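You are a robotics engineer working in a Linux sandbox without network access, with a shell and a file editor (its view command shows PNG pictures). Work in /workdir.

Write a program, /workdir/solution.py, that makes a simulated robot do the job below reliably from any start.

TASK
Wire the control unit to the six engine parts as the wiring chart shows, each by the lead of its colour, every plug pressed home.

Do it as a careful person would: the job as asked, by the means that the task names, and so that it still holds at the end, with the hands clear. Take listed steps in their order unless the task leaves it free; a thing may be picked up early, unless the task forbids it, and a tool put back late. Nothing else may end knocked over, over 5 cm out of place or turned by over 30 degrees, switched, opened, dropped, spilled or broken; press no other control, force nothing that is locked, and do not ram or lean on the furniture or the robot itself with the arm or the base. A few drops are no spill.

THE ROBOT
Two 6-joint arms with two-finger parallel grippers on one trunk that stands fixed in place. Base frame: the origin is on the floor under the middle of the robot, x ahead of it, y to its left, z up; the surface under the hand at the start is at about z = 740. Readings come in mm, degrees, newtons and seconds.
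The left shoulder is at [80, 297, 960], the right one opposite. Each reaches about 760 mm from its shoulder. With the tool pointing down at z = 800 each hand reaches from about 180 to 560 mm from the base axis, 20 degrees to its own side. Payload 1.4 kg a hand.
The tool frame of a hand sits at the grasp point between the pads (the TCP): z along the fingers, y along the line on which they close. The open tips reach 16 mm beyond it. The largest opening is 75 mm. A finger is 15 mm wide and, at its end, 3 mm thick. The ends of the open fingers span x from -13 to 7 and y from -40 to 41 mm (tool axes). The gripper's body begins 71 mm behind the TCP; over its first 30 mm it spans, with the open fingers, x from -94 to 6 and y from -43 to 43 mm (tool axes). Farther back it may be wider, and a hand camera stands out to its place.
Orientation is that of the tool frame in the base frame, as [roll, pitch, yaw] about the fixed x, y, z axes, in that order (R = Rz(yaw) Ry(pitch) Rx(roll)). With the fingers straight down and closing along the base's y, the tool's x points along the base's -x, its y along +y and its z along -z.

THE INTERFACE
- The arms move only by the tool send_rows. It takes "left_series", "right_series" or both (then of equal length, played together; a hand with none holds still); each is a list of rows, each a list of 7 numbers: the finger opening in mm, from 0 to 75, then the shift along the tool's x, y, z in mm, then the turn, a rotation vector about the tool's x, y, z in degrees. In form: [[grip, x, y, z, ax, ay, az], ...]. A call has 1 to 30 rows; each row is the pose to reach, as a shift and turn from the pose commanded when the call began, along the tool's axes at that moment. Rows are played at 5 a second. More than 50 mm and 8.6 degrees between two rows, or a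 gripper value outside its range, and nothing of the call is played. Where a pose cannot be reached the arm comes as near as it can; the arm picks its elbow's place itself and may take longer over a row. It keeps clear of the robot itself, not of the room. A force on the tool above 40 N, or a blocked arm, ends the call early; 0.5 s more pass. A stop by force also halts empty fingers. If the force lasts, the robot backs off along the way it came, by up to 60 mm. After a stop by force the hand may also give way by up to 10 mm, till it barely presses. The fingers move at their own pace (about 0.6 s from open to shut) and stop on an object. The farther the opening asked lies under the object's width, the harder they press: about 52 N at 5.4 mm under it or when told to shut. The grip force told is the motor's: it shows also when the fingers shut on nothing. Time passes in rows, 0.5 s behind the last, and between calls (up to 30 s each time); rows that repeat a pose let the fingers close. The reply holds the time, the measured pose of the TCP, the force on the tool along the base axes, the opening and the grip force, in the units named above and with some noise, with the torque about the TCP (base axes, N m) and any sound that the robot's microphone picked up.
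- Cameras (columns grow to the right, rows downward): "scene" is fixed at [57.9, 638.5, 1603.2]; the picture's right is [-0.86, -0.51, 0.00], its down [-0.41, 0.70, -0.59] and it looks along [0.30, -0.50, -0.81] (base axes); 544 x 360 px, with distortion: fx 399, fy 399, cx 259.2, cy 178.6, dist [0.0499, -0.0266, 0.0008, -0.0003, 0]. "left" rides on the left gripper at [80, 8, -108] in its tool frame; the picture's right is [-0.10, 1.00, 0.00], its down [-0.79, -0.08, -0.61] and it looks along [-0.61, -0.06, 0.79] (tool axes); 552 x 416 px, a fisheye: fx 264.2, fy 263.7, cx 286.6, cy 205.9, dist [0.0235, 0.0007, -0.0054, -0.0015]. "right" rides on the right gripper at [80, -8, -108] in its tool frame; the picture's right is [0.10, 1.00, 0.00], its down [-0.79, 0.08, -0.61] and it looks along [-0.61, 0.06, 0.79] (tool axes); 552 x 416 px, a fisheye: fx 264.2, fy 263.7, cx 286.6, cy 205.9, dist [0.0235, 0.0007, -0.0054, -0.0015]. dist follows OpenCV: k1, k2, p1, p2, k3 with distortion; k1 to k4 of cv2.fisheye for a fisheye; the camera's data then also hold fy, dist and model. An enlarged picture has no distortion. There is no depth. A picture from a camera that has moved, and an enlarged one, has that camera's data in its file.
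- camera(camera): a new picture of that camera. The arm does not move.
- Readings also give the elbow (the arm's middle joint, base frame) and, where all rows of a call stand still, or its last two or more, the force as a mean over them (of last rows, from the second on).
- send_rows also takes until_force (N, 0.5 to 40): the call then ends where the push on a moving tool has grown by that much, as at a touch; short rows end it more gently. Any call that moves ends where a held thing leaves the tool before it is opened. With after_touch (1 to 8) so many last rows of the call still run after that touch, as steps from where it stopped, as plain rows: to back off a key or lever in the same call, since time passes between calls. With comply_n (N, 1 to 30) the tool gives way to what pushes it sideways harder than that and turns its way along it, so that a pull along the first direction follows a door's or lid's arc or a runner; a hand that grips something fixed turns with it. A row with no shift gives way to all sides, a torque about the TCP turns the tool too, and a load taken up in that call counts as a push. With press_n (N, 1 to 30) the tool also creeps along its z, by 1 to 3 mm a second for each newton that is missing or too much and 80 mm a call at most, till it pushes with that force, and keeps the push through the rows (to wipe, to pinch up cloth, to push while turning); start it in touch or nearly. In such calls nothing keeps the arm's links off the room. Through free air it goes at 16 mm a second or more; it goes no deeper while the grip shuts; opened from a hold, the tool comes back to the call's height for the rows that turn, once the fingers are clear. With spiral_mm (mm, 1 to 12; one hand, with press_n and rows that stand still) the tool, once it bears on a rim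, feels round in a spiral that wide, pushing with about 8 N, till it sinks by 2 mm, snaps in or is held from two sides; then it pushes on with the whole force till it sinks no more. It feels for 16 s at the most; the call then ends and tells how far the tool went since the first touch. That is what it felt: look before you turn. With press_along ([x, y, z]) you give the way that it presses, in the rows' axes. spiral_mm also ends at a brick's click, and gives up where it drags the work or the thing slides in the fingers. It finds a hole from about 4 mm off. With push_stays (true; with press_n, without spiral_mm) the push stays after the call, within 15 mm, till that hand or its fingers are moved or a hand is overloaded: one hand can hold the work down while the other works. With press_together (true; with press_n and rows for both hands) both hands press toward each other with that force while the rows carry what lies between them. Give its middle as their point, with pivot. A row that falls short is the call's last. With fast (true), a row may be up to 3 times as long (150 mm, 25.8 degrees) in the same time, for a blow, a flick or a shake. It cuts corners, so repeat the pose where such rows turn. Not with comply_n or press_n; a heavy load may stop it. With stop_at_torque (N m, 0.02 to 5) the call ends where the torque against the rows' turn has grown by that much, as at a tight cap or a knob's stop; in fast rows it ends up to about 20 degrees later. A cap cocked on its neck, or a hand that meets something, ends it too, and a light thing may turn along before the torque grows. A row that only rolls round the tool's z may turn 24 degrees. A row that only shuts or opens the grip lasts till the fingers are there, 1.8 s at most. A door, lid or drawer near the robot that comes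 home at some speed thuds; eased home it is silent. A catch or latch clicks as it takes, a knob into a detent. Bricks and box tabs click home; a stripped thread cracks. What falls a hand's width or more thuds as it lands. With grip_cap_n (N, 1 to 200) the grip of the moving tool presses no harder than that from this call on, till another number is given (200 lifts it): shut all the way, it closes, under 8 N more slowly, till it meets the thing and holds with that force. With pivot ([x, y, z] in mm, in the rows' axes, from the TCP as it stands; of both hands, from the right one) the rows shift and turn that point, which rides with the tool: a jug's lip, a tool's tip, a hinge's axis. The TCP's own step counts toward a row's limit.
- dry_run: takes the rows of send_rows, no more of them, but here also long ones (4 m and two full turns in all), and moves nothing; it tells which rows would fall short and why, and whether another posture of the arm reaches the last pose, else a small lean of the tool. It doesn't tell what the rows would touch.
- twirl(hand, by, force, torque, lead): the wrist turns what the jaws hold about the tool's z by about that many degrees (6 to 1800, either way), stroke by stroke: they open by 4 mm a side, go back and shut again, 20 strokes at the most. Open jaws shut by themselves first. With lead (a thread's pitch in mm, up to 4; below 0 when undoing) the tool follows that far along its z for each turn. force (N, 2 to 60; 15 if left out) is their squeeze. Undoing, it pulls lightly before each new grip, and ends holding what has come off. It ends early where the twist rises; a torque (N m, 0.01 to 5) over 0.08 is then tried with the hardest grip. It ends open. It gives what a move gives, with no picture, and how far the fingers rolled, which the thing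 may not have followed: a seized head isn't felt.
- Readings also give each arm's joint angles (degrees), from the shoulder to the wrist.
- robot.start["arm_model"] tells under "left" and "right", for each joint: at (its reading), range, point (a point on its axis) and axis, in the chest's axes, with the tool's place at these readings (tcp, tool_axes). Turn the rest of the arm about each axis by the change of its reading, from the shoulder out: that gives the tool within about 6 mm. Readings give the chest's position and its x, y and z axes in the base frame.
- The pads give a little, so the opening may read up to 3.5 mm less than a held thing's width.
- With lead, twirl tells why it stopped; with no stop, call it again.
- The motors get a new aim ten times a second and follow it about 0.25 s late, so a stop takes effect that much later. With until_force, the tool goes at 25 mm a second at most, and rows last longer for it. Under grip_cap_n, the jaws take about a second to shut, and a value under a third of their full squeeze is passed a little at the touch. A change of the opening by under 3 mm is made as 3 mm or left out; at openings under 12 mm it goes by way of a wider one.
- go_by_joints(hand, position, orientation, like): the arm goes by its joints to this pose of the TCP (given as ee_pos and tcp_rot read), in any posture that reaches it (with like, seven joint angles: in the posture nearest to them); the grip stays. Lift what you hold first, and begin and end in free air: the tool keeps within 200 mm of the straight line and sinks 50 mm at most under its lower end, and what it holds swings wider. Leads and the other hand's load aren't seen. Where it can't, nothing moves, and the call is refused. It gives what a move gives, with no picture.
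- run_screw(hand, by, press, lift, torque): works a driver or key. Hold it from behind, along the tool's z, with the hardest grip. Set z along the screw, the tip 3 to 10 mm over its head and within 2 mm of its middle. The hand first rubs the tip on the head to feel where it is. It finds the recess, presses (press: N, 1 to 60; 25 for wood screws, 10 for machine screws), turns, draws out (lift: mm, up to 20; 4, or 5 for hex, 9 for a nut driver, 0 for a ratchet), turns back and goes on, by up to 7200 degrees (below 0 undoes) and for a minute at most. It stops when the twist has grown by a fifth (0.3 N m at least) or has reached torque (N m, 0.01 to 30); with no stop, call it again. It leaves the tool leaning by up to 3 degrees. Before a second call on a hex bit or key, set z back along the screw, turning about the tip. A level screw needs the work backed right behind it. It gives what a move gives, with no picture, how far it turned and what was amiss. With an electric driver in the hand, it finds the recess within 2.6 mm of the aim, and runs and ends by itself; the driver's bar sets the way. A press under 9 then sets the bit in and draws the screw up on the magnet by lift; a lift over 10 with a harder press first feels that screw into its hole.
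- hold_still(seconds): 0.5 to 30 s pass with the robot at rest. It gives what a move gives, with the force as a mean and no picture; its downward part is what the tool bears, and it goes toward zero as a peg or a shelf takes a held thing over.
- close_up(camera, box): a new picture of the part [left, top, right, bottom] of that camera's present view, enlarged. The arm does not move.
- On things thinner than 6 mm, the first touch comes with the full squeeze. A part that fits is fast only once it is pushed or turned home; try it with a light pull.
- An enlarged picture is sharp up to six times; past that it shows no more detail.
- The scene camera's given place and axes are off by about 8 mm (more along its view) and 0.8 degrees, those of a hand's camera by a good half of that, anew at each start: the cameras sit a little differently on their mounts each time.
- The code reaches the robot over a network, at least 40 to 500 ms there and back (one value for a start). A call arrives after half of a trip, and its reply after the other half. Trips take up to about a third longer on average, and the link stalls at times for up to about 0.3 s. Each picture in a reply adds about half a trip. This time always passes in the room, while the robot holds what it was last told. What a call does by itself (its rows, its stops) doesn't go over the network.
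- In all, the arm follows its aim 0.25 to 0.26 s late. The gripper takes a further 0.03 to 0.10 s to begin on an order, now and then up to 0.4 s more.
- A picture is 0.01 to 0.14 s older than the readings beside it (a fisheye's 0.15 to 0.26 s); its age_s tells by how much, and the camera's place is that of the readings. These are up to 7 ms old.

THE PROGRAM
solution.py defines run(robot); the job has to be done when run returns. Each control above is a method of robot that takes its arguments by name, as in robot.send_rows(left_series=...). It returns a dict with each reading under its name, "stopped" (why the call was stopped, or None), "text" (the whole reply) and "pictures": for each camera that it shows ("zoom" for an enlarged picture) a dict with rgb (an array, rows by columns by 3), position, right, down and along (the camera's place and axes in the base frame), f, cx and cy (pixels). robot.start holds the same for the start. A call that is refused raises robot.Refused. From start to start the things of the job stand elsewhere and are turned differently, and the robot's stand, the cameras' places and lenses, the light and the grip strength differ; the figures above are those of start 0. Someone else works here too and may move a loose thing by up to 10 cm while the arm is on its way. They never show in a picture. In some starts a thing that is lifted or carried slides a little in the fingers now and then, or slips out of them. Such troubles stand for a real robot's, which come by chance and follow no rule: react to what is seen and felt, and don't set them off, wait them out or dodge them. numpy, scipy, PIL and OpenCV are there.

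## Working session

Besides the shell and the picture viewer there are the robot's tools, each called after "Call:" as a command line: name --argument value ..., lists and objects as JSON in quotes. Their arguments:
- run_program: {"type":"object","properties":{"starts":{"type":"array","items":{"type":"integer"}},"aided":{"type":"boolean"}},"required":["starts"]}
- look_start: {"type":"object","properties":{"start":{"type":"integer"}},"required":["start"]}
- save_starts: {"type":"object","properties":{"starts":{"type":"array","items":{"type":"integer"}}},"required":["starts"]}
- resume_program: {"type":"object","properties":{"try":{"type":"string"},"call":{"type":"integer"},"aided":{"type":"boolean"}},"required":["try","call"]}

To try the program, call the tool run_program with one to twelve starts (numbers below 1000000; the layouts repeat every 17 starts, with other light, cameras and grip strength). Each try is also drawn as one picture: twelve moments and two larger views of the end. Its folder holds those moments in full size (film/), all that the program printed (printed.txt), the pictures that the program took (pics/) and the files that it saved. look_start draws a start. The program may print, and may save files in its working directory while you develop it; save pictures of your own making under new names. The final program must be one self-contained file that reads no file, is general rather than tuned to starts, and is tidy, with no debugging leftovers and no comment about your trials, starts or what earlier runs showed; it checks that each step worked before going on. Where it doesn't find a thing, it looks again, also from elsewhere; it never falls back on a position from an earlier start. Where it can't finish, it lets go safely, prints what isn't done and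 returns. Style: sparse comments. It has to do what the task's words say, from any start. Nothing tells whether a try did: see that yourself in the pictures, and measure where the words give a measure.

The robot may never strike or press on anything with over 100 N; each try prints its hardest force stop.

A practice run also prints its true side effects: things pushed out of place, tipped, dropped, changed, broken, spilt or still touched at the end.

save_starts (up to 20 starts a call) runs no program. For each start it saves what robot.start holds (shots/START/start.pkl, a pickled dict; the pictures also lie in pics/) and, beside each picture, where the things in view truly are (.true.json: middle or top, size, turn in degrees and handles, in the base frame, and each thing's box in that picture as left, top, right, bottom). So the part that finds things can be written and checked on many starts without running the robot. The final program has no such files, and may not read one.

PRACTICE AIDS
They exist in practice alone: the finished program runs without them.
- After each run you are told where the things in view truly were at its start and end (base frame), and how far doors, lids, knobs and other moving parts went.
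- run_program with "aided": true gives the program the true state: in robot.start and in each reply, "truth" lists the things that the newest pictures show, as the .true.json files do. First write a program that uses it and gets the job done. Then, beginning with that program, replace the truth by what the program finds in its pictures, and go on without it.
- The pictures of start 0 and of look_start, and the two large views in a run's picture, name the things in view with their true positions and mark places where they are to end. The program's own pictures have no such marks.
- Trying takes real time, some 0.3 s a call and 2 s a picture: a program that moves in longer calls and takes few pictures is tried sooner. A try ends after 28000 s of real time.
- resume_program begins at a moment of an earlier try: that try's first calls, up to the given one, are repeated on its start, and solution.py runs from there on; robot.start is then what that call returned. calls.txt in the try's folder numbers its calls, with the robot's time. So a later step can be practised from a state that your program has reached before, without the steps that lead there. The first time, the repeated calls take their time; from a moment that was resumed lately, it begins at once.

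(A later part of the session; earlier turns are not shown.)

```bash
cd /workdir && cat src/a_base.py src/e_arm.py src/f_room.py
```

```text
"""Wires the control unit to the six engine parts, one plug at a time.

Lengths are in mm and angles in radians. The bench frame has its origin in the
middle of the row of socket mouths, x into the sockets and z up. A plug's frame
has its origin in the middle of its body, x along its nose and y across its width.
"""
from collections import Counter, namedtuple
from contextlib import suppress
from itertools import islice

import cv2
import numpy as np
from scipy.ndimage import gaussian_filter1d
from scipy.spatial import ConvexHull
from scipy.spatial.transform import Rotation

DEG = np.pi / 180
TABLE = 740.
SOCKET_HEIGHT = 47.
SOCKETS = {'PEDAL': 362., 'AIR': 266., 'OXYGEN': 176., '1': 100., '2': 60., '3': 20., '4': -20.,
           '5': -60., '6': -100., 'CRANK': -176., 'COIL': -258., 'THROTTLE': -362.}
CHART = {'blue': ('1', 'AIR'), 'red': ('2', 'PEDAL'), 'yellow': ('3', 'CRANK'),
         'green': ('4', 'OXYGEN'), 'orange': ('5', 'THROTTLE'), 'white': ('6', 'COIL')}
COLOURS = {name: colour for colour, names in CHART.items() for name in names}
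BODY = np.array([12., 10., 7.])
NOSE_TIP = 22.
WOOD = np.array([170., 125., 72.])
X, Y, Z = np.eye(3)


class Trouble(Exception):
    """A step did not work; the caller looks again and retries."""


# ---------------------------------------------------------------- geometry

def norm(v, **kw):
    return np.linalg.norm(v, axis=-1, **kw)


def unit(v):
    return v / np.maximum(norm(v, keepdims=True), 1e-12)


def ramp(v, zero, one):
    return np.clip((v - zero) / (one - zero), 0, 1)


def wrap(angle):
    return (angle + np.pi) % (2 * np.pi) - np.pi


def turn(v):
    return cv2.Rodrigues(np.asarray(v, float))[0]


def about(axis, angle):
    c, s = np.cos(angle), np.sin(angle)
    return np.array((((1, 0, 0), (0, c, -s), (0, s, c)), ((c, 0, s), (0, 1, 0), (-s, 0, c)), ((c, -s, 0), (s, c, 0), (0, 0, 1)))[axis])


def turn_of(R):
    return Rotation.from_matrix(R).as_rotvec()


def frame(R=None, p=(0, 0, 0)):
    T = np.eye(4)
    T[:3, 3] = p
    if R is not None:
        T[:3, :3] = R
    return T


def inv(T):
    return frame(T[:3, :3].T, -T[:3, :3].T @ T[:3, 3])


def apply(T, P):
    return np.asarray(P, float) @ T[:3, :3].T + T[:3, 3]


def shifted(T, d):
    return frame(T[:3, :3], T[:3, 3] + d)


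def nudged(T, x):
    return T @ frame(turn(x[3:]), x[:3])


def difference(A, B):
    """The shift and turn, in A's axes, that lead from A to B."""
    D = inv(A) @ B
    return np.r_[D[:3, 3], turn_of(D[:3, :3])]


def heading_of(T):
    return np.arctan2(T[1, 0], T[0, 0])


def tool_axes(heading, tilt):
    """Fingers down, then swung forward by tilt; the camera trails behind."""
    return turn(Z * heading) @ turn(-Y * tilt) @ np.diag([-1., 1, -1])


def corners(lo, hi):
    return np.array([(x, y, z) for x in (lo[0], hi[0]) for y in (lo[1], hi[1]) for z in (lo[2], hi[2])], float)


def planes_of(points):
    return np.unique(ConvexHull(points).equations.round(6), axis=0)


def hidden(P, eye, planes, margin=0.):
    """Which points a convex solid hides from the eye."""
    start = planes[:, :3] @ eye + planes[:, 3] - margin
    rate = (P - eye) @ planes[:, :3].T
    t = -start / np.where(np.abs(rate) < 1e-9, 1e-9, rate)
    enter = np.where(rate < 0, t, 0).max(-1).clip(0)
    return enter < np.where(rate >= 0, t, 1).min(-1).clip(None, 1)


def box_distance(P, lo, hi):
    d = np.maximum(np.subtract(lo, P), np.subtract(P, hi))
    return norm(np.maximum(d, 0)) + np.minimum(d.max(-1), 0)


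# Cuts through a finger: tool z, the x of its sloping edge, its thickness.
FINGER = [(16, -4.3, 3), (-3, -22, 6.2), (-20, -38, 10.5), (-45, -66, 20), (-62, -94, 26)]
CAMERA_BODY = ((62, -26, -140), (108, 26, -94))
HAND_BODY = ((-96, -47, -250), (7, 47, -60))


def gripper_solids(width):
    solids = [corners(*HAND_BODY)]
    for side in (1, -1):
        for pair in zip(FINGER, FINGER[1:]):
            solids.append(np.array([(x, side * (width / 2 + y), z)
                                    for z, far, thick in pair for x in (7, far) for y in (0, thick)]))
    return solids


# ---------------------------------------------------------------- arms

JOINTS = [0, 1, 3, 4, 5, 6]
STIFFNESS = np.array([80, 80, 80, 10, 10, 10]) * 1000.
FRICTION = np.array([.26, .62, .62, .36, .4, .38]) * DEG
# An arm's errors: joint offsets, sag under load, the camera's shift and turn on its mount, a shift of the whole arm.
USUAL_ERRORS = np.r_[np.zeros(7), [.35 * DEG] * 3, np.zeros(11)]
ERROR_SPREAD = np.r_[[.4 * DEG] * 3, [3 * DEG] * 3, [.25 * DEG] * 6, [5.] * 3, [.5 * DEG] * 3, [20.] * 3]


class Arm:
    """One arm: its kinematics, what is known of its errors, and its motion.

    Joint angles are the motors' readings; poses are true ones unless named otherwise."""

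    def __init__(self, robot, name):
        self.robot, self.name = robot, name
        self.side = 1 if name == 'left' else -1
        model = robot.start['arm_model'][name]
        points = np.array(model['point'])[JOINTS] + robot.start['chest position']
        self.signs = np.array([-self.side, 1, 1, 1, -self.side, -self.side])
        self.zero = np.array([0, 0, 0, 0, 90, 0])
        self.limits = np.sort(self.angles(np.array(model['range']).T), 0)
        q = self.angles(model['at'])
        self.base = np.r_[points[0, :2], points[1, 2]]
        self.offset = norm(points[1] - self.base)
        self.upper, self.fore = norm(np.diff(points[1:4], axis=0))
        self.crook = q[1] + q[2] - np.arccos((points[3, 2] - points[2, 2]) / self.fore)
        self.link = (points[4] - points[3]) @ about(2, q[0]) @ about(1, q[1:4].sum()) @ Z
        self.reach = np.zeros(3)
        wrist = self.forward(q)
        self.reach = apply(inv(wrist), np.add(model['tcp'], robot.start['chest position'])) * (1, 0, 1)
        self.errors = USUAL_ERRORS.copy()
        self.gain = None
        self.read(robot.start)
        self.aim = self.q.copy()
        self.grip, self.synced, self.way = 75., False, np.zeros(6)
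        self.partner, self.sounds = None, ''
        self.lens = View(robot.start['pictures'][name], self)
        self.given_mount = inv(self.forward(self.q)) @ self.lens.reported
        table = apply(inv(self.lens.reported), np.mgrid[240:450:5, -200:400:5, TABLE:TABLE + 1].reshape(3, -1).T)
        self.gain = WOOD / np.median(sample(self.lens.rgb, self.lens.project(table[self.lens.sees(table, 8.)])), 0)

    def angles(self, degrees):
        return (np.asarray(degrees, float)[..., JOINTS] - self.zero) * self.signs * DEG

    def chain(self, q):
        """The tool's pose and each joint's point and axis."""
        R = about(2, q[0])
        shoulder = self.base + R[:, 0] * self.offset
        elbow = shoulder + R @ about(1, q[1])[:, 2] * self.upper
        pitch = elbow + R @ about(1, q[1] + q[2] - self.crook)[:, 2] * self.fore
        link = R @ about(1, q[1] + q[2] + q[3])
        wrist = pitch + link[:, 2] * self.link
        tool = link @ about(0, q[4]) @ about(2, q[5])
        return (frame(tool, wrist + tool @ self.reach), np.array([self.base, shoulder, elbow, pitch, wrist, wrist]),
                np.array([Z, R[:, 1], R[:, 1], R[:, 1], link[:, 0], tool[:, 2]]))

    def forward(self, q):
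        return self.chain(q)[0]

    def jacobian(self, q, point):
        _, points, axes = self.chain(q)
        return np.r_[np.cross(axes, point - points).T, axes.T]

    def inverse(self, T):
        wrist = T[:3, 3] - T[:3, :3] @ self.reach - self.base
        azimuth = np.arctan2(wrist[1], wrist[0])
        M = about(2, -azimuth) @ T[:3, :3]
        pitch = np.arctan2(M[0, 2], M[2, 2]) % (2 * np.pi)
        out = np.hypot(*wrist[:2]) - self.offset - self.link * np.sin(pitch)
        up = wrist[2] - self.link * np.cos(pitch)
        cosine = (out ** 2 + up ** 2 - self.upper ** 2 - self.fore ** 2) / (2 * self.upper * self.fore)
        bend = np.arccos(np.clip(cosine, -1, 1))
        lift = np.arctan2(out, up) - np.arctan2(self.fore * np.sin(bend), self.upper + self.fore * np.cos(bend))
        elbow = bend + self.crook
        return np.array([azimuth, lift, elbow, pitch - lift - elbow, -np.arcsin(np.clip(M[1, 2], -1, 1)),
                         np.arctan2(M[1, 0], M[1, 1])])

    def room(self, q):
        """The least angle left to a joint's limit, to a stretched elbow or to the robot's own body."""
        return min((q - self.limits[0]).min(), (self.limits[1] - q).min(), q[2] - self.crook - 14 * DEG,
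                   146 * DEG - q[2], 61 * DEG + self.side * q[0])

    def motor(self, T):
        """The middle of the motor that stands out ahead of the wrist."""
        _, points, axes = self.chain(self.inverse(T))
        return points[4] - 75 * axes[4]

    def loads(self, q):
        T, points, axes = self.chain(q)
        lever = T[:3, 3] - T[:3, :3] @ self.reach / 2 - points
        return (axes[:, 1] * lever[:, 0] - axes[:, 0] * lever[:, 1]) / 400

    def bent(self, q):
        return self.errors[:6] + self.errors[6:12] * self.loads(q)

    def true_pose(self, q):
        return shifted(self.forward(q + self.bent(q)), self.errors[18:])

    def solve(self, T):
        q = self.inverse(shifted(T, -self.errors[18:]))
        return q - self.bent(q - self.bent(q))

    @property
    def pose(self):
        return self.true_pose(self.q)

    @property
    def mount(self):
        return frame(turn(self.errors[15:18]) @ self.given_mount[:3, :3], self.given_mount[:3, 3] + self.errors[12:15])

    def read(self, reply):
        turned = Rotation.from_euler('xyz', reply[self.name + '_tcp_rot'], degrees=True).as_matrix()
        self.q = self.inverse(frame(turned, reply[self.name + '_ee_pos']))
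        self.width = reply[self.name + '_width']
        self.force = np.array(reply[self.name + '_force'])
        self.readings = [float(angle) for angle in reply[self.name + '_joint angles']]

    def call(self, control, **arguments):
        try:
            reply = getattr(self.robot, control)(**arguments)
        except self.robot.Refused as refusal:
            raise Trouble(f'the {self.name} arm refused: {refusal}') from None
        self.sounds += str(reply.get('heard') or '')
        if reply.get('heard'): log('HEARD', reply['heard'])
        return reply

    def heard(self, sound):
        """Whether this sound has come since the last time of asking."""
        came, self.sounds = sound in self.sounds, self.sounds.replace(sound, '')
        return came

    def play(self, aims, grip=None):
        """Commands these joint angles, one a row."""
        self.grip = self.grip if grip is None else grip
        aims = [step for a, b in zip([self.aim] + aims, aims) for step in self.steps(a, b, 40)]
        for first in range(0, len(aims), 30):
            part, start = aims[first:first + 30], self.forward(self.aim)
            rows = [[float(v) for v in (self.grip, *difference(start, self.forward(q)) / (1, 1, 1, DEG, DEG, DEG))] for q in part]
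            reply = self.call('send_rows', **{self.name + '_series': rows})
            self.read(reply)
            self.aim = part[-1].copy()
            if reply['stopped'] or 'out of reach' in reply['text']:
                for arm in (self, self.partner) if reply['stopped'] else (self,):
                    arm.read(reply)
                    arm.aim, arm.synced = arm.q.copy(), False
                raise Trouble(f'the {self.name} arm stopped short: {reply["stopped"] or "out of reach"}')

    def sync(self):
        """Rows count from the commanded pose, so after a stop it is set anew, in free air."""
        T = self.forward(self.q)
        turned = Rotation.from_matrix(T[:3, :3]).as_euler('xyz', degrees=True)
        q = self.q
        reply = self.call('go_by_joints', hand=self.name, position=T[:3, 3].tolist(), orientation=turned.tolist(), like=self.readings)
        self.read(reply)
        self.aim, self.synced = q, not reply['stopped']

    def steps(self, start, end, stride):
        """Joint angles from start to end, with the tool moving by stride (mm) at most."""
        move = difference(self.forward(start), self.forward(end))
        count = int(max(norm(move[:3]), 300 * norm(move[3:]), 300 * np.abs(end - start).max()) / stride) + 1
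        return [start + (end - start) * k / count for k in range(1, count + 1)]

    def follow(self, path, grip=None, stride=30., rest=0):
        """Moves through these joint angles, aiming ahead by what friction holds each joint back."""
        aims, at = [], self.q
        for q in path:
            self.way = np.where(np.abs(q - at) > .3 * DEG, np.sign(q - at), self.way)
            aims += [step + self.way * FRICTION for step in self.steps(at, q, stride)]
            at = q
        self.play(aims + aims[-1:] * rest, grip)

    def glide(self, T, grip=None, stride=5.):
        q = self.solve(T)
        if self.room(q) < -2 * DEG:
            raise Trouble(f'the {self.name} arm cannot reach that far')
        self.follow([q], grip, stride)

    def creep(self, shift, stride=3.):
        """Shifts the command without turning it, so that joints which keep their direction keep their lag."""
        start, count = self.forward(self.aim), int(norm(shift) / stride) + 1
        self.play([self.inverse(shifted(start, shift * k / count)) for k in range(1, count + 1)])

    def leaning(self, q, point, force):
        """The aim at which the soft joints, standing at q, press a point of the tool with this force."""
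        return q + self.jacobian(q, apply(self.forward(q), point))[:3].T @ force / STIFFNESS

    def set_grip(self, grip):
        self.play([self.aim] * 4, grip)

    def look(self):
        return View(self.call('camera', camera=self.name)['pictures'][self.name], self)

    def zoom(self, point, half):
        """An enlarged picture of what lies within half (mm) of a point in the camera frame."""
        u, v = self.lens.project(np.asarray(point, float))
        reach = max(half * self.lens.f[0] / norm(point), 44)
        width, height = self.lens.size
        u, v = np.clip(u, reach, width - reach), np.clip(v, reach, height - reach)
        box = [int(round(value)) for value in (u - reach, v - reach, u + reach, v + reach)]
        return View(self.call('close_up', camera=self.name, box=box)['pictures']['zoom'], self)


class Calibration:
    """The bench's place and both arms' errors, from every sight of the bench so far."""

    PLAY = .15 * DEG

    def __init__(self, arms):
        self.arms, self.sights, self.fingers = arms, [], {}
        self.bench = None

    def count(self, arm):
        return sum(sight[0] is arm for sight in self.sights)

    def add(self, view, T, information):
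        if self.bench is None:
            seen = view.pose @ T
            self.bench = frame(turn(Z * heading_of(seen)), (*seen[:2, 3], TABLE + SOCKET_HEIGHT))
        covariance = 2 * np.linalg.inv(information + 1e-6 * np.eye(6))
        covariance[4, 4] += (1.5 * DEG) ** 2
        self.sights.append((view.arm, view.q, T, covariance))
        self.update(4 if self.count(view.arm) < 6 else 1)

    def update(self, rounds):
        size = len(USUAL_ERRORS)
        for _ in range(rounds):
            spread = np.r_[1e3, 1e3, 1, ERROR_SPREAD, ERROR_SPREAD]
            A = np.diag(1 / spread ** 2)
            b = np.concatenate([np.zeros(3)] + [USUAL_ERRORS - arm.errors for arm in self.arms]) / spread ** 2
            for n, arm in enumerate(self.arms):
                own = 3 + n * size + np.arange(size)
                for J, r, weight in self.evidence(arm):
                    index = np.r_[:3, own]
                    A[np.ix_(index, index)] += J.T @ weight @ J
                    b[index] += J.T @ weight @ r
            step = np.linalg.solve(A, b)
            self.bench = frame(turn(Z * step[2]) @ self.bench[:3, :3], self.bench[:3, 3] + (*step[:2], 0))
            for arm, change in zip(self.arms, step[3:].reshape(2, -1)):
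                arm.errors = arm.errors + change

    def evidence(self, arm):
        """Each measurement's derivatives (by the bench's place and the arm's errors), misfit and weight."""
        q = arm.lens.q
        read = arm.forward(q)[:3, 3]
        joints = arm.jacobian(q, read)[:3]
        yield (np.c_[np.zeros((3, 3)), joints, joints * arm.loads(q), np.zeros((3, 6)), np.eye(3)],
               read - arm.true_pose(q)[:3, 3], np.eye(3) / 6 ** 2)
        if arm in self.fingers:
            yield np.eye(24)[15:18], self.fingers[arm] - arm.mount[:3, 3], np.eye(3) / .3 ** 2
        for q, T, covariance in (sight[1:] for sight in self.sights if sight[0] is arm):
            tool = arm.true_pose(q)
            camera = tool @ arm.mount
            seen, axes = camera @ T, tool[:3, :3]
            back = np.kron(np.eye(2), seen[:3, :3].T)
            joints = back @ arm.jacobian(q + arm.bent(q), seen[:3, 3] - arm.errors[18:])
            mount = back @ np.block([[axes, np.cross(axes.T, seen[:3, 3] - camera[:3, 3]).T], [np.zeros((3, 3)), axes]])
            weight = np.linalg.inv(covariance + self.PLAY ** 2 * joints @ joints.T)
            r = difference(seen, self.bench)
            yield (np.c_[-back[:, [0, 1, 5]], joints, joints * arm.loads(q), mount, back[:, :3]], r,
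                   weight / (1 + r @ weight @ r / 30 * (self.count(arm) > 5)))


# ---------------------------------------------------------------- what the hands must keep clear of

BENCH_BOXES = [((8, -445, -46), (125, 445, -40)), ((14, -400, -40), (120, 400, 35)), ((20, -420, -40), (120, 400, 54)),
               ((30, -290, -40), (100, -226, 68)), ((36, 336, -40), (100, 392, 128)), ((140, -230, -46), (300, 230, 500))]
BENCH_BOXES += [((0, y - 12, -9), (14, y + 12, 9)) for y in SOCKETS.values()]
ROBOT_BOX = ((-300, -450, 0), (160, 450, 905))
MOTOR_RADIUS = 40.


def gripper_points(width):
    """Points on the hand's surface, fingertips first."""
    points = []
    for z in (16, 11, 5, -3, -12, -20, -32, -45, -54, -62):
        far, thick = (np.interp(-z, [-cut[0] for cut in FINGER], [cut[k] for cut in FINGER]) for k in (1, 2))
        points += [(x, side * (width / 2 + y), z) for side in (1, -1) for y in (0, thick)
                   for x in np.linspace(7, far, 3 if z > -15 else 6)]
    for (x0, y0, z0), (x1, y1, z1) in (((-94, -44, -210), (7, 44, -70)), CAMERA_BODY):
        points += list(np.mgrid[x0:x1:5j, y0:y1:5j, z0:z1:5j].reshape(3, -1).T)
    return np.array(points)


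class Room:
    """The fixed things round the hands, and the plugs that are home."""

    def __init__(self, calibration):
        self.calibration, self.seated, self.hands = calibration, {}, {}

    @property
    def bench(self):
        return self.calibration.bench

    def socket(self, name, gap=0.):
        """A plug's pose with its body this far from the socket."""
        return self.bench @ frame(p=(-BODY[0] - gap, SOCKETS[name], 0))

    def free_sockets(self, colour):
        return [name for name in CHART[colour] if name not in self.seated]

    def on_table(self, place, height=0.):
        """A place on the map as a point in the base frame."""
        return apply(self.bench, (*place, height - SOCKET_HEIGHT))

    def mapped(self, point):
        return apply(inv(self.bench), point)[..., :2]

    def seated_plugs(self):
        return [frame(p=(-BODY[0], SOCKETS[name], 0)) for name in self.seated]

    def hand(self, T, width):
        if width not in self.hands:
            self.hands[width] = gripper_points(width)
        return apply(T, self.hands[width])

    def clearance(self, arm, T, width):
        """The gap between the hand and the room; the fingers alone may come down to the table."""
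        points, motor = self.hand(T, round(width)), arm.motor(T)
        gap = min(box_distance(points, *ROBOT_BOX).min(), points[-250:, 2].min() - TABLE - 4, motor[2] - MOTOR_RADIUS - TABLE, 40)
        if self.bench is None:
            return gap
        points, motor = apply(inv(self.bench), points), apply(inv(self.bench), motor)
        boxes = np.array(BENCH_BOXES + [((-36, SOCKETS[name] - 10, -7), (0, SOCKETS[name] + 10, 7)) for name in self.seated])
        return min(box_distance(points[points[:, 0] > -90, None], boxes[:, 0], boxes[:, 1]).min(initial=gap),
                   box_distance(motor, boxes[:, 0], boxes[:, 1]).min() - MOTOR_RADIUS)

    def strand_gap(self, T):
        """The gap between the open fingers and the cables that hang from seated plugs."""
        fingers = apply(inv(self.bench), self.hand(T, 34)[:-250])
        strands = [(x, SOCKETS[name], z) for name in self.seated for x, z in ((-36, 0), (-48, -2), (-60, -6), (-72, -13), (-84, -22))]
        return norm(fingers[:, None] - np.reshape(strands, (-1, 3))).min(initial=100)

    def above(self, arm, T, level, back):
        """Joint angles for a pose raised toward a level, drawn in to the shoulder where reach runs out."""
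        near = self.bench is not None and apply(inv(self.bench), T[:3, 3])[0] > -120
        rise, inward = max(TABLE + level - T[2, 3], 0), unit((arm.base - T[:3, 3]) * (1, 1, 0))
        for share in (1, .8, .6, .4, .2) if rise or back * near else ():
            for pull in (0, 25, 50, 80):
                q = arm.solve(shifted(T, Z * rise * share - X * back * near + inward * min(pull, rise * share / 2)))
                if arm.room(q) > 2 * DEG:
                    return [q]
        return []

    def route(self, arm, goal, width, heights):
        """Joint angles that lead to the goal: up to the first height, across to the second, and down."""
        start, end = arm.pose, arm.solve(goal)
        needed = min(12, self.clearance(arm, start, width) - 1, self.clearance(arm, goal, width) - 1)
        lowest = min(start[2, 3], goal[2, 3], TABLE + min(heights) - 20) - 2
        routes = []
        for extra in (0, 40, 90, 150):
            for back in (0, 35, 80):
                path = self.above(arm, start, heights[0] + extra, back) + self.above(arm, goal, heights[1] + extra, back) + [end]
                poses = [arm.true_pose(q) for a, b in zip([arm.q] + path, path) for q in arm.steps(a, b, 20)]
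                margin = min(min(self.clearance(arm, T, width) - needed, T[2, 3] - lowest) for T in poses)
                if margin >= 0:
                    return path
                routes.append((margin, path))
        margin, path = max(routes, key=lambda route: route[0])
        if margin < -6:
            raise Trouble(f'no clear way for the {arm.name} arm')
        return path
```

```bash
cd /workdir && cat src/i_plan.py src/j_lay.py
```

```text
# ---------------------------------------------------------------- choosing grasps

OPENING = 34.
NOSE = X * 20
TIPS = np.array([(x, y, 16) for x in (7, -4.3) for y in (-OPENING / 2, OPENING / 2)])


def on_edge(pose):
    return abs(attitude(pose)[2]) > 55 * DEG


class Grasp:
    """A way to take a plug by its sides: the tool tilted back over the cable or, reversed, over the nose."""

    def __init__(self, tilt, reverse, lean):
        self.tilt, self.reverse, self.lean = tilt * DEG, reverse, lean * DEG
        self.cost = abs(tilt - 31) / 8 + abs(lean) / 8
        flat = lying(X, 0)
        self.held = inv(self.tool(flat)) @ flat @ frame(about(0, self.lean))
        self.name = tilt, reverse, lean

    def tool(self, pose):
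        heading, pitch, roll = attitude(pose)
        roll = np.clip(wrap(4 * roll) / 4 if on_edge(pose) else roll, -25 * DEG, 25 * DEG)
        R = about(2, heading) @ about(1, pitch) @ about(0, roll + self.lean) @ tool_axes(np.pi * self.reverse, self.tilt)
        place = apply(pose, X * ALONG) - R[:, 2] * 9
        return frame(R, (*place[:2], underside(pose) + 1.2 - (TIPS @ R[2]).min()))


GRASPS = sorted((Grasp(tilt, reverse, lean) for tilt in (31, 38, 23, 12) for reverse in (False, True) for lean in (0, 10, -10, 20, -20)),
                key=lambda grasp: grasp.cost)
FORWARD = [grasp for grasp in GRASPS if not grasp.reverse and not grasp.lean]


def relaxed(place, other):
    """How a plug comes to lie at a place, with its lead looping toward the robot and on to its other end."""
    gap = min(norm((place - other)[:2]), LEAD - 60) / 2
    bend = (place + other) / 2 - X * np.sqrt((LEAD / 2) ** 2 - gap ** 2)
    return lying(place, np.arctan2(place[1] - bend[1], place[0] - bend[0]))


def sideways(T, held):
    """The level shift that draws a leaning hand out from under its plug."""
    across = unit(np.cross(Z, (T @ held)[:3, 0]))
    return -36 * across * np.sign(across @ T[:3, 2])


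class Planner:
    def __init__(self, room, arms):
        self.room, self.arms, self.known = room, arms, {}

    def reaches(self, arm, T, margin=4.):
        return min(arm.room(arm.solve(shifted(T, Z * rise))) for rise in (0, 48)) > margin * DEG

    def serves(self, arm, name, held, margin=6.):
        """Whether the arm can press a plug held like this into that socket."""
        T = self.room.socket(name) @ inv(held)
        q = arm.solve(T)
        pressing = arm.leaning(q, apply(held, NOSE), self.room.bench[:3, 0] * 28)
        return (arm.room(q) > margin * DEG and arm.room(pressing) > -4 * DEG
                and self.room.clearance(arm, T, OPENING) > -2 and self.room.clearance(arm, T, 2 * BODY[1]) > -1)

    def servers(self, *names):
        if names not in self.known:
            self.known[names] = [(arm, grasp) for arm in self.arms for grasp in FORWARD
                                 if any(self.serves(arm, name, grasp.held) for name in names)]
        return self.known[names]

    def within_reach(self, servers, pose, swings=(0, 25, -25)):
        """Whether one of these arms can take a plug that lies about so."""
        return any(all(self.reaches(arm, grasp.tool(pose @ frame(about(2, swing * DEG)))) for swing in swings) for arm, grasp in servers)

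    def outlooks(self, name, active):
        """Arms and tool poses from which a socket is seen from aside."""
        for slant in (60, 45, 25):
            for arm in (active, active.partner):
                for heading in np.array([-slant, slant]) * arm.side * DEG:
                    eye = apply(self.room.socket(name), (*-195 * compass(heading), 175))
                    for tilt in (20, 30, 40):
                        R = tool_axes(heading_of(self.room.bench) + heading, tilt * DEG)
                        T = frame(R, eye - R @ arm.mount[:3, 3])
                        if arm.room(arm.solve(T)) > 4 * DEG and self.room.clearance(arm, T, 75) > 15:
                            yield arm, T
                            break

    def options(self, plug, other):
        """Ways to take a plug: their cost, the arm, the grasp and the socket, or None to lay it down anew."""
        names, later = self.room.free_sockets(plug.colour), {}
        for name in names:
            socket, rest = self.room.socket(name, 30)[:3, 3], [free for free in names if free != name]
            later[name] = norm(socket - plug.place) / 400
            if rest and other is not None:
                bend = apply(plug.pose, -X * LEAD / 2)
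                sweep, passed = (wrap(bearing(point - bend) - heading_of(plug.pose)) for point in (socket, other.place))
                crossed = (passed > 0) == (SOCKETS[name] > SOCKETS[rest[0]])
                later[name] += (1.5 * crossed + 5 * ramp(sweep * np.sign(passed) - abs(passed), -15 * DEG, 0) + 4 * ramp(norm(socket - other.place), 280, 420)
                                + 3 * (not self.within_reach(self.servers(*rest), other.pose, (0, 10, -10))) - 2 * other.landing()[0])
        crowding = 8 * plug.landing()[0]
        for arm in self.arms:
            for grasp in GRASPS:
                T = grasp.tool(plug.pose)
                if not self.reaches(arm, T):
                    continue
                gap = self.room.clearance(arm, T, OPENING)
                if gap < 2:
                    continue
                cost = (crowding + grasp.cost + 3 * ramp(gap, 10, 2) + 2 * ramp(arm.room(arm.solve(T)), 15 * DEG, 0)
                        + 5 * ramp(self.room.strand_gap(T), 18, 4))
                for name in names if not grasp.reverse and not on_edge(plug.pose) else ():
                    if self.serves(arm, name, grasp.held):
                        stretch = ramp(arm.room(arm.solve(self.room.socket(name) @ inv(grasp.held))), 25 * DEG, 0)
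                        yield cost + later[name] + 2 * stretch, arm, grasp, name
                yield cost + 12 + 3 * grasp.reverse, arm, grasp, None

    def resting_place(self, arm, plug, held, other, gaps, earlier):
        """Where this arm should lay a plug so that it can be taken straight to a socket.

        gaps is the free room on the table and earlier the places where the plug lay badly before.
        A plug held by its flat faces is leant over to fall flat, to either side in turn."""
        names, bench = self.room.free_sockets(plug.colour), self.room.bench
        servers, goal = self.servers(*names), np.mean([self.room.socket(name)[:3, 3] for name in names], 0)
        strands = np.array([SOCKETS[name] for name in self.room.seated] + [1e3])
        loops = [loop_area(colour) for colour in CHART if not self.room.free_sockets(colour)]
        leans = np.array([64, 56, 48]) * (-1) ** len(earlier) if abs(held[1, 1]) < .7 else [0]
        choices = []
        for spot in np.mgrid[-175:-69:15, -450:451:15, 0:1].reshape(3, -1).T:
            place = apply(bench, spot)
            pose = relaxed(place, other)
            free = np.mean([on_map(gaps, self.room.mapped(apply(pose, X * x))) for x in (-15, 0, 12)])
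            cost = (4 * ramp(free, 36, 10) + 3 * ramp(np.abs(strands - spot[1]).min(), 50, 20) + abs(spot[0] + 90) / 60
                    + norm(place - goal) / 400 + 20 * ramp(norm(place - other), 300, 420) + 2 * ramp(norm(place - other), 70, 30)
                    + sum(ramp(norm(spot[:2] - before), 90, 20) for before in earlier[:-1])
                    + 4 * sum(ramp(box_distance(spot[:2], *loop), 30, -15) for loop in loops))
            choices += [(cost + abs(swing) / 15 - abs(lean) / 12, pose, swing, lean) for swing in (0, 25, -25, 50, -50, 80, -80) for lean in leans]
        fallback = None
        for _, pose, swing, lean in sorted(choices, key=lambda choice: choice[0]):
            heading = heading_of(pose) + swing * DEG
            for pitch in (0, 12 * DEG):
                laid = lying(pose[:3, 3], heading, pitch, (lean + 90 * bool(lean)) * DEG, 5 * bool(lean))
                T = max((laid @ frame(about(0, flip)) @ inv(held) for flip in (0, np.pi)), key=lambda T: -T[2, 2])
                if all(self.reaches(arm, end) and self.room.clearance(arm, end, OPENING) > 6 for end in (T, shifted(T, sideways(T, held) * bool(lean)))):
                    fallback = T if fallback is None else fallback
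                    if self.within_reach(servers, lying(pose[:3, 3], heading_of(pose) + swing * DEG / 2)):
                        return T
                    break
        if fallback is None:
            raise Trouble(f'no place to lay the {plug.colour} plug')
        return fallback


# ---------------------------------------------------------------- moving leads by their cables

ORDER = ['red', 'blue', 'green', 'yellow', 'white', 'orange']
PINCH_OPENING = 22.
PINCH_POINT = np.array([2., 0, 13])
HAIRPIN = 225.
SPLAY = 33.
Move = namedtuple('Move', 'colour pinch path plugs passing')


def loop_area(colour):
    """The part of the map that a lead needs for being wired."""
    ys = [SOCKETS[name] for name in CHART[colour]]
    return (-np.sqrt(LEAD ** 2 - np.ptp(ys) ** 2) / 2 + 10, min(ys) - 20), (0, max(ys) + 20)


def within(places, area):
    return ramp(box_distance(places, *area), 10, -40)


def covered(view, room, colour, stretch):
    """Over what length a stretch of cable is hidden in an enlarged picture. A plug counts as half hidden."""
    if len(stretch) < 5:
        return 4.
    across = unit(np.gradient(stretch, axis=0))[:, ::-1] * (1, -1)
    places = stretch[:, None] + np.arange(-8, 8.1, .5)[:, None] * across[:, None]
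    points = apply(inv(view.pose) @ room.bench, np.dstack([places, np.full(places.shape[:2], 4 - SOCKET_HEIGHT)]))
    widths = gaussian_filter1d(likeness(sample(view.rgb, view.project(points)), colour).sum(1), 1)
    return ramp(widths, .7 * min(np.percentile(widths, 70), 10) + .1, 0).sum()


def dangling(room, arm, stops):
    """Joint angles that hold a cable at these points and headings, the tool swung outward as far as needed."""
    path = []
    for point, heading in stops:
        azimuth = bearing(point - arm.base)
        for swing in (*range(0, 56, 5), -10, -20):
            R = tool_axes(azimuth, swing * DEG) @ about(2, azimuth - heading)
            T = frame(R, point - R @ PINCH_POINT)
            q = arm.solve(T)
            if arm.room(q) > (8 if 0 <= swing < 40 else 4) * DEG and room.clearance(arm, T, PINCH_OPENING) > 8:
                path.append(q)
                break
        else:
            return None
    return path


def levelled(arm, start, end):
    """Joint angles from start to end on which a swinging hand does not dip."""
    shares = np.linspace(0, 1, 5)
    poses = [arm.true_pose(start + (end - start) * share) for share in shares]
    heights = np.array([apply(T, PINCH_POINT)[2] for T in poses])
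    dips = np.maximum(np.interp(shares, (0, 1), heights[[0, -1]]) - heights, 0)
    return [arm.solve(shifted(T, Z * dip)) for T, dip in zip(poses, dips)][1:]


class Pinch:
    """A way to take a lead by its cable, so many steps along a leg from the plug."""

    def __init__(self, room, arm, leg, step, heading, tilt, plugs):
        self.arm, self.shape, self.length = arm, leg[step - 2:step + 3], step * STRIDE
        self.place, self.point = leg[step], room.on_table(leg[step])
        self.heading, self.toward = heading_of(room.bench) + heading, unit(room.on_table(plugs) - self.point)
        self.angle = wrap(bearing(self.toward) - self.heading)
        R = tool_axes(self.heading, tilt)
        corner = (7, 0, 16) if tilt > 0 else (-4.3, 0, 16)
        self.pose = frame(R, self.point - R @ corner - np.sign(tilt) * 4 * np.r_[compass(self.heading), 0])


class Layouts:
    """Every way to lay a lead out: where the pinch ends, and the heading from there to the plugs."""

    def __init__(self, length, splay):
        grid = np.mgrid[-280:36:15, -590:591:15, 0:360:10].reshape(3, -1).T
        end, heading = grid[:, :2].astype(float), wrap(grid[:, 2] * DEG)
        keep = (box_distance(end + (length + 15) * compass(heading), (-255, -570), (-50, 570)) < 0) & (bench_gap(end) > 45)
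        self.length, self.end, self.heading = length, end[keep], heading[keep]
        self.plugs = self.places(length + np.array([-30, -5, 20]), (-splay - 12, -splay + 10, splay - 10, splay + 12))
        self.whole = np.concatenate([self.plugs, self.places(np.linspace(0, length - 50, 6), (-.8 * splay, .8 * splay))], 1)
        self.middle = self.plugs.mean(1)
        self.exposure = (2 * ramp(np.minimum(edge_gap(self.whole), bench_gap(self.whole)).min(1), 30, 0)
                         + 5 * ramp(edge_gap(self.plugs).min(1), 55, 10))

    def places(self, alongs, sides):
        ahead, left = compass(self.heading), compass(self.heading + np.pi / 2)
        return np.stack([self.end + along * ahead + side * left for along in alongs for side in sides], 1)

    def in_base(self, room, along):
        return self.places([along], [0])[:, 0] @ room.bench[:2, :2].T + room.bench[:2, 3]

    def overlap(self, gaps):
        near = ramp(on_map(gaps, self.whole), 25, 5)
        return near.mean(1) + near.max(1) / 2


class Mover:
    """Plans how a loose lead is lifted by its middle and laid out elsewhere, or the free end of one that is plugged in."""

    def __init__(self, planner, survey):
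        self.planner, self.room, self.survey = planner, planner.room, survey
        self.legs = {colour: survey.legs(colour) for colour in CHART if self.room.free_sockets(colour)}
        self.loose = [colour for colour, legs in self.legs.items() if legs and len(self.room.free_sockets(colour)) == 2]

    def course(self, colour):
        """A loose lead's legs from their plugs' noses on, in steps of a millimetre."""
        for leg in self.legs[colour]:
            leg = np.r_[[leg[0] + unit(leg[0] - leg[4]) * NOSE[0]], leg]
            lengths = np.r_[0, NOSE[0] + STRIDE * np.arange(len(leg) - 1)]
            yield np.stack([np.interp(np.arange(lengths[-1]), lengths, axis) for axis in leg.T], -1)

    def crossings(self, a, b):
        """Where two leads meet, with the stretch of each one's cable round that place."""
        def stretch(leg, k):
            return leg[max(k - 25, 48):k + 26] if k > 44 else []

        found = []
        for one in self.course(a):
            radii = np.interp(np.arange(len(one)), (0, 10, 30, 36), (3, 7, 7, 1.25))
            for two in self.course(b):
                apart = norm(one[:, None] - two) - radii[:, None] - radii
                while apart.min() < 0:
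                    i, j = np.unravel_index(apart.argmin(), apart.shape)
                    if all(norm(one[i] - place) > 20 for place, _, _ in found):
                        found.append((one[i], stretch(one, i), stretch(two, j)))
                    apart[max(i - 30, 0):i + 31] = np.inf
        return found

    def must_cross(self, colour):
        """The last leads wait at the right: one from the start, the other before any loop blocks the middle."""
        earlier = self.earlier(colour)
        return bool(earlier) and (colour == ORDER[-1] or colour == ORDER[-2] and loop_area(earlier[0])[0][1] < 0)

    def earlier(self, colour):
        return [other for other in ORDER[:ORDER.index(colour)] if other in self.legs]

    def needed(self, colour):
        """The parts of the map that a waiting lead has to keep out of, the most pressing first."""
        areas = [loop_area(other) for other in self.earlier(colour)]
        return [((-400, areas[-1][0][1]), (200, 700))] if self.must_cross(colour) else areas

    def blockers(self, colour):
        """The loose leads that have to go before this one is wired."""
        shares = {other: within(np.vstack(self.legs[other]), self.needed(other)[0] if self.must_cross(other) else loop_area(colour)).mean()
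                  for other in reversed(ORDER) if other in self.loose and other != colour}
        log('blockers', [share for share in shares.items() if share[1] > 0])
        return [other for other, share in shares.items() if share > .2]

    def pinches(self, arm, colour, avoid):
        """The best pinch with the plugs to the tool's left, and the best with them to its right, and their costs."""
        own, gaps = self.survey.cables[colour], self.survey.gaps(set(CHART) - {colour})
        wanted, span = (LEAD / 2, 170) if colour in self.loose else (90, 70)
        sites = []
        for leg in self.legs[colour]:
            seen = on_map(own, leg)
            for step in range(9, len(leg) - 2):
                place, off, along = leg[step], abs(step * STRIDE - wanted), bearing(leg[step + 2] - leg[step - 2])
                if off <= span and seen[step - 2:step + 3].mean() > .45 and seen[5:step].mean() > .5:
                    beside = leg[step - 1:step + 2, None] + np.array([-15, -10, 10, 15])[:, None] * compass(along + np.pi / 2)
                    sites.append((off / 20 + 9 * ramp(on_map(gaps, place), 24, 8) + 5 * on_map(own, beside).max()
                                  + 9 * ramp(min(edge_gap(place), bench_gap(place) - 6), 14, 2)
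                                  + 4 * sum(norm(place - other) < 25 for other in avoid), leg, step, along))
        best, plugs = {}, np.mean([leg[0] for leg in self.legs[colour]], 0)
        for cost, leg, step, along in sorted(sites, key=lambda site: site[0]):
            for heading in (along, along + np.pi):
                for tilt in (10, 2, 20, 30, -8, -16):
                    pinch, price = Pinch(self.room, arm, leg, step, heading, tilt * DEG, plugs), cost + abs(tilt - 10) / 20
                    if (price < best.get(pinch.angle > 0, [np.inf])[0] and self.planner.reaches(arm, pinch.pose, 3)
                            and self.room.clearance(arm, pinch.pose, PINCH_OPENING) > 5):
                        best[pinch.angle > 0] = price, pinch
        return best.values()

    def peel(self, pinch, length):
        """Stops that lift a lead off the table without dragging its plugs far."""
        for share in (1, .6, .3, 0):
            stops = [(pinch.point + pinch.toward * length * ahead * share + Z * min(length + 78, 370) * rise, pinch.heading)
                     for ahead, rise in ((0, .12), (.2, .4), (.45, .7), (.65, 1))]
            for (point, _), gap in zip(stops, (35, 60, 70, 70)):
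                point[0] = np.clip(point[0], self.room.bench[0, 3] + NEAR_EDGE + gap, self.room.bench[0, 3] - gap)
            if dangling(self.room, pinch.arm, stops):
                return stops
        return None

    def laying(self, pinch, angle, top, end, heading, length):
        """Stops from the lifted lead on: across, then down and backward so that it comes to lie straight."""
        heading, end = heading_of(self.room.bench) + heading, self.room.on_table(end)
        down = [(end + np.r_[compass(heading) * ahead, rise], heading - angle) for ahead, rise in
                ((length + 15, top[2] - TABLE), (length + 15, length + 40), (.75 * length, .72 * length), (.2 * length, .25 * length), (0, 12))]
        azimuths = [bearing(top + (down[0][0] - top) * k / 3 - pinch.arm.base) for k in range(4)]
        twists = wrap(np.array([pinch.heading - azimuths[0], down[0][1] - azimuths[3]]))
        return [(top + (down[0][0] - top) * k / 3, azimuths[k] + np.interp(k, (0, 3), twists)) for k in (1, 2)] + down

    def layout_cost(self, colour, layouts, staged):
        """The cost of lying so: ready to be wired, or waiting clear of the leads that come earlier."""
        others, earlier = set(CHART) - {colour}, self.earlier(colour)
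        gaps, middle = self.survey.gaps(others), layouts.middle
        sockets = np.array([(-35, SOCKETS[name]) for name in self.room.free_sockets(colour)])
        far = norm(middle[:, None] - sockets)
        cost = layouts.exposure + (2 if staged else 4) * layouts.overlap(gaps) + 6 * layouts.overlap(self.survey.gaps(earlier))
        if not staged:
            needed = [within(layouts.whole, area).mean(1) for area in self.needed(colour)] + [0 * cost]
            away = (layouts.whole[..., 1].mean(1) + TABLE_END) / 80 if self.must_cross(colour) else far.mean(1) / 400
            return (cost + away + 14 * needed[0] + 12 * np.max(needed, 0) + 2 * ramp(on_map(gaps, layouts.end), 40, 10)
                    + 3 * ramp(edge_gap(layouts.whole).min(1), 45, 5))
        room = on_map(gaps, layouts.plugs)
        cost += (6 * ramp(room, 24, 2).mean(1) + 2 * ramp(room.min(1), 20, 0) + 4 * ramp(layouts.plugs[..., 0].max(1), -60, -20)
                 + 2 * ramp(np.abs(layouts.heading), 45 * DEG, 120 * DEG) + 8 * ramp(far.max(1), 280, 580) + far.min(1) / 200)
        for other in others - set(self.legs):
            cost += 10 * ramp(box_distance(layouts.plugs, *loop_area(other)).min(1), 30, -15)
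        for name in set(CHART[colour]) & set(self.room.seated):
            start, slack = np.array([-60, SOCKETS[name]]), LEAD - layouts.length
            cost += (50 * ramp(np.maximum(norm(middle - start) + 40, norm(layouts.end - start)), slack - 110, slack - 60)
                     + 3 * ramp(norm(middle - start) - norm(layouts.end - start), 0, -layouts.length)
                     + 5 * ramp(np.abs(middle[:, 1] - start[1]), 80, 30))
        return cost

    def passing_cost(self, colour, layouts, arm):
        """The cost of lying so that this arm can take the lead over."""
        gaps = self.survey.gaps(set(CHART) - {colour})
        reach = layouts.in_base(self.room, 0) - arm.base[:2]
        return (6 + layouts.exposure + 3 * layouts.overlap(gaps) + 4 * ramp(on_map(gaps, layouts.end), 40, 10)
                + 30 * ramp(np.abs(norm(reach) - 340), 90, 120) + 30 * ramp(-arm.side * bearing(reach), 44 * DEG, 54 * DEG))

    def wirable(self, colour, middle, heading):
        """Whether plugs that lie so can be taken straight to their sockets."""
        names = sorted(self.room.free_sockets(colour), key=SOCKETS.get)
        places = [middle + side * SPLAY * (len(names) - 1) * compass(heading + np.pi / 2) for side in (-1, 1)]
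        return all(self.planner.within_reach(self.planner.servers(name), lying(self.room.on_table(place), heading_of(self.room.bench) + heading), (0, 15, -15))
                   for name, place in zip(names, places))

    def routes(self, pinch, layouts, costs, whole, limit):
        """For each side to which the lead may be laid, the layouts that the arm seems to reach, the cheapest first."""
        arm, found = pinch.arm, []
        flips = whole and layouts.length < HAIRPIN + 32 and abs(np.sin(pinch.angle)) > .7
        reaches = [layouts.in_base(self.room, along) - arm.base[:2] for along in (0, layouts.length + 15)]
        for angle, extra in ((pinch.angle, 0), (-pinch.angle, 1))[:1 + flips]:
            possible = np.all([(np.abs(norm(reach) - middle) < span) & (arm.side * bearing(reach) > -55 * DEG)
                               & (np.abs(wrap(layouts.heading - angle - bearing(reach))) < 110 * DEG)
                               for reach, middle, span in zip(reaches, (340, 380), (125, 190))], 0)
            found += [(costs[index] + extra, index, angle) for index in np.nonzero(possible & (costs + extra < limit))[0]]
        return sorted(found)[:2500]

    def plan(self, colour, staged, may_pass, avoid):
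        """The best move of a lead, or None. It may end short of its aim, where the other arm takes the lead over."""
        best, lowest, whole = None, 36, colour in self.loose
        for arm in self.planner.arms:
            for price, pinch in self.pinches(arm, colour, avoid):
                length = HAIRPIN + abs(pinch.length - LEAD / 2) if whole else pinch.length
                lift = self.peel(pinch, length)
                if not lift:
                    continue
                layouts = Layouts(length, SPLAY * whole)
                for passing in (False, True)[:1 + (may_pass and whole)]:
                    costs = self.passing_cost(colour, layouts, arm.partner) if passing else self.layout_cost(colour, layouts, staged)
                    for cost, index, angle in self.routes(pinch, layouts, costs + price * (1 - .5 * passing), whole, lowest):
                        end, heading, middle = layouts.end[index], layouts.heading[index], layouts.middle[index]
                        path = ((passing or not staged or self.wirable(colour, middle, heading))
                                and dangling(self.room, arm, self.laying(pinch, angle, lift[-1][0], end, heading, length)[::-1]))
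                        if path:
                            pinch.goal = end, heading / DEG, length, price, cost, pinch.angle / DEG, angle / DEG
                            best, lowest = Move(colour, pinch, dangling(self.room, arm, lift) + path[::-1], middle, passing), cost
                            break
        return best

    def idle(self, move):
        """Whether a move would leave a lead about where it is."""
        return not move.passing and norm(np.mean([leg[0] for leg in self.legs[move.colour]], 0) - move.plugs) < 40
```

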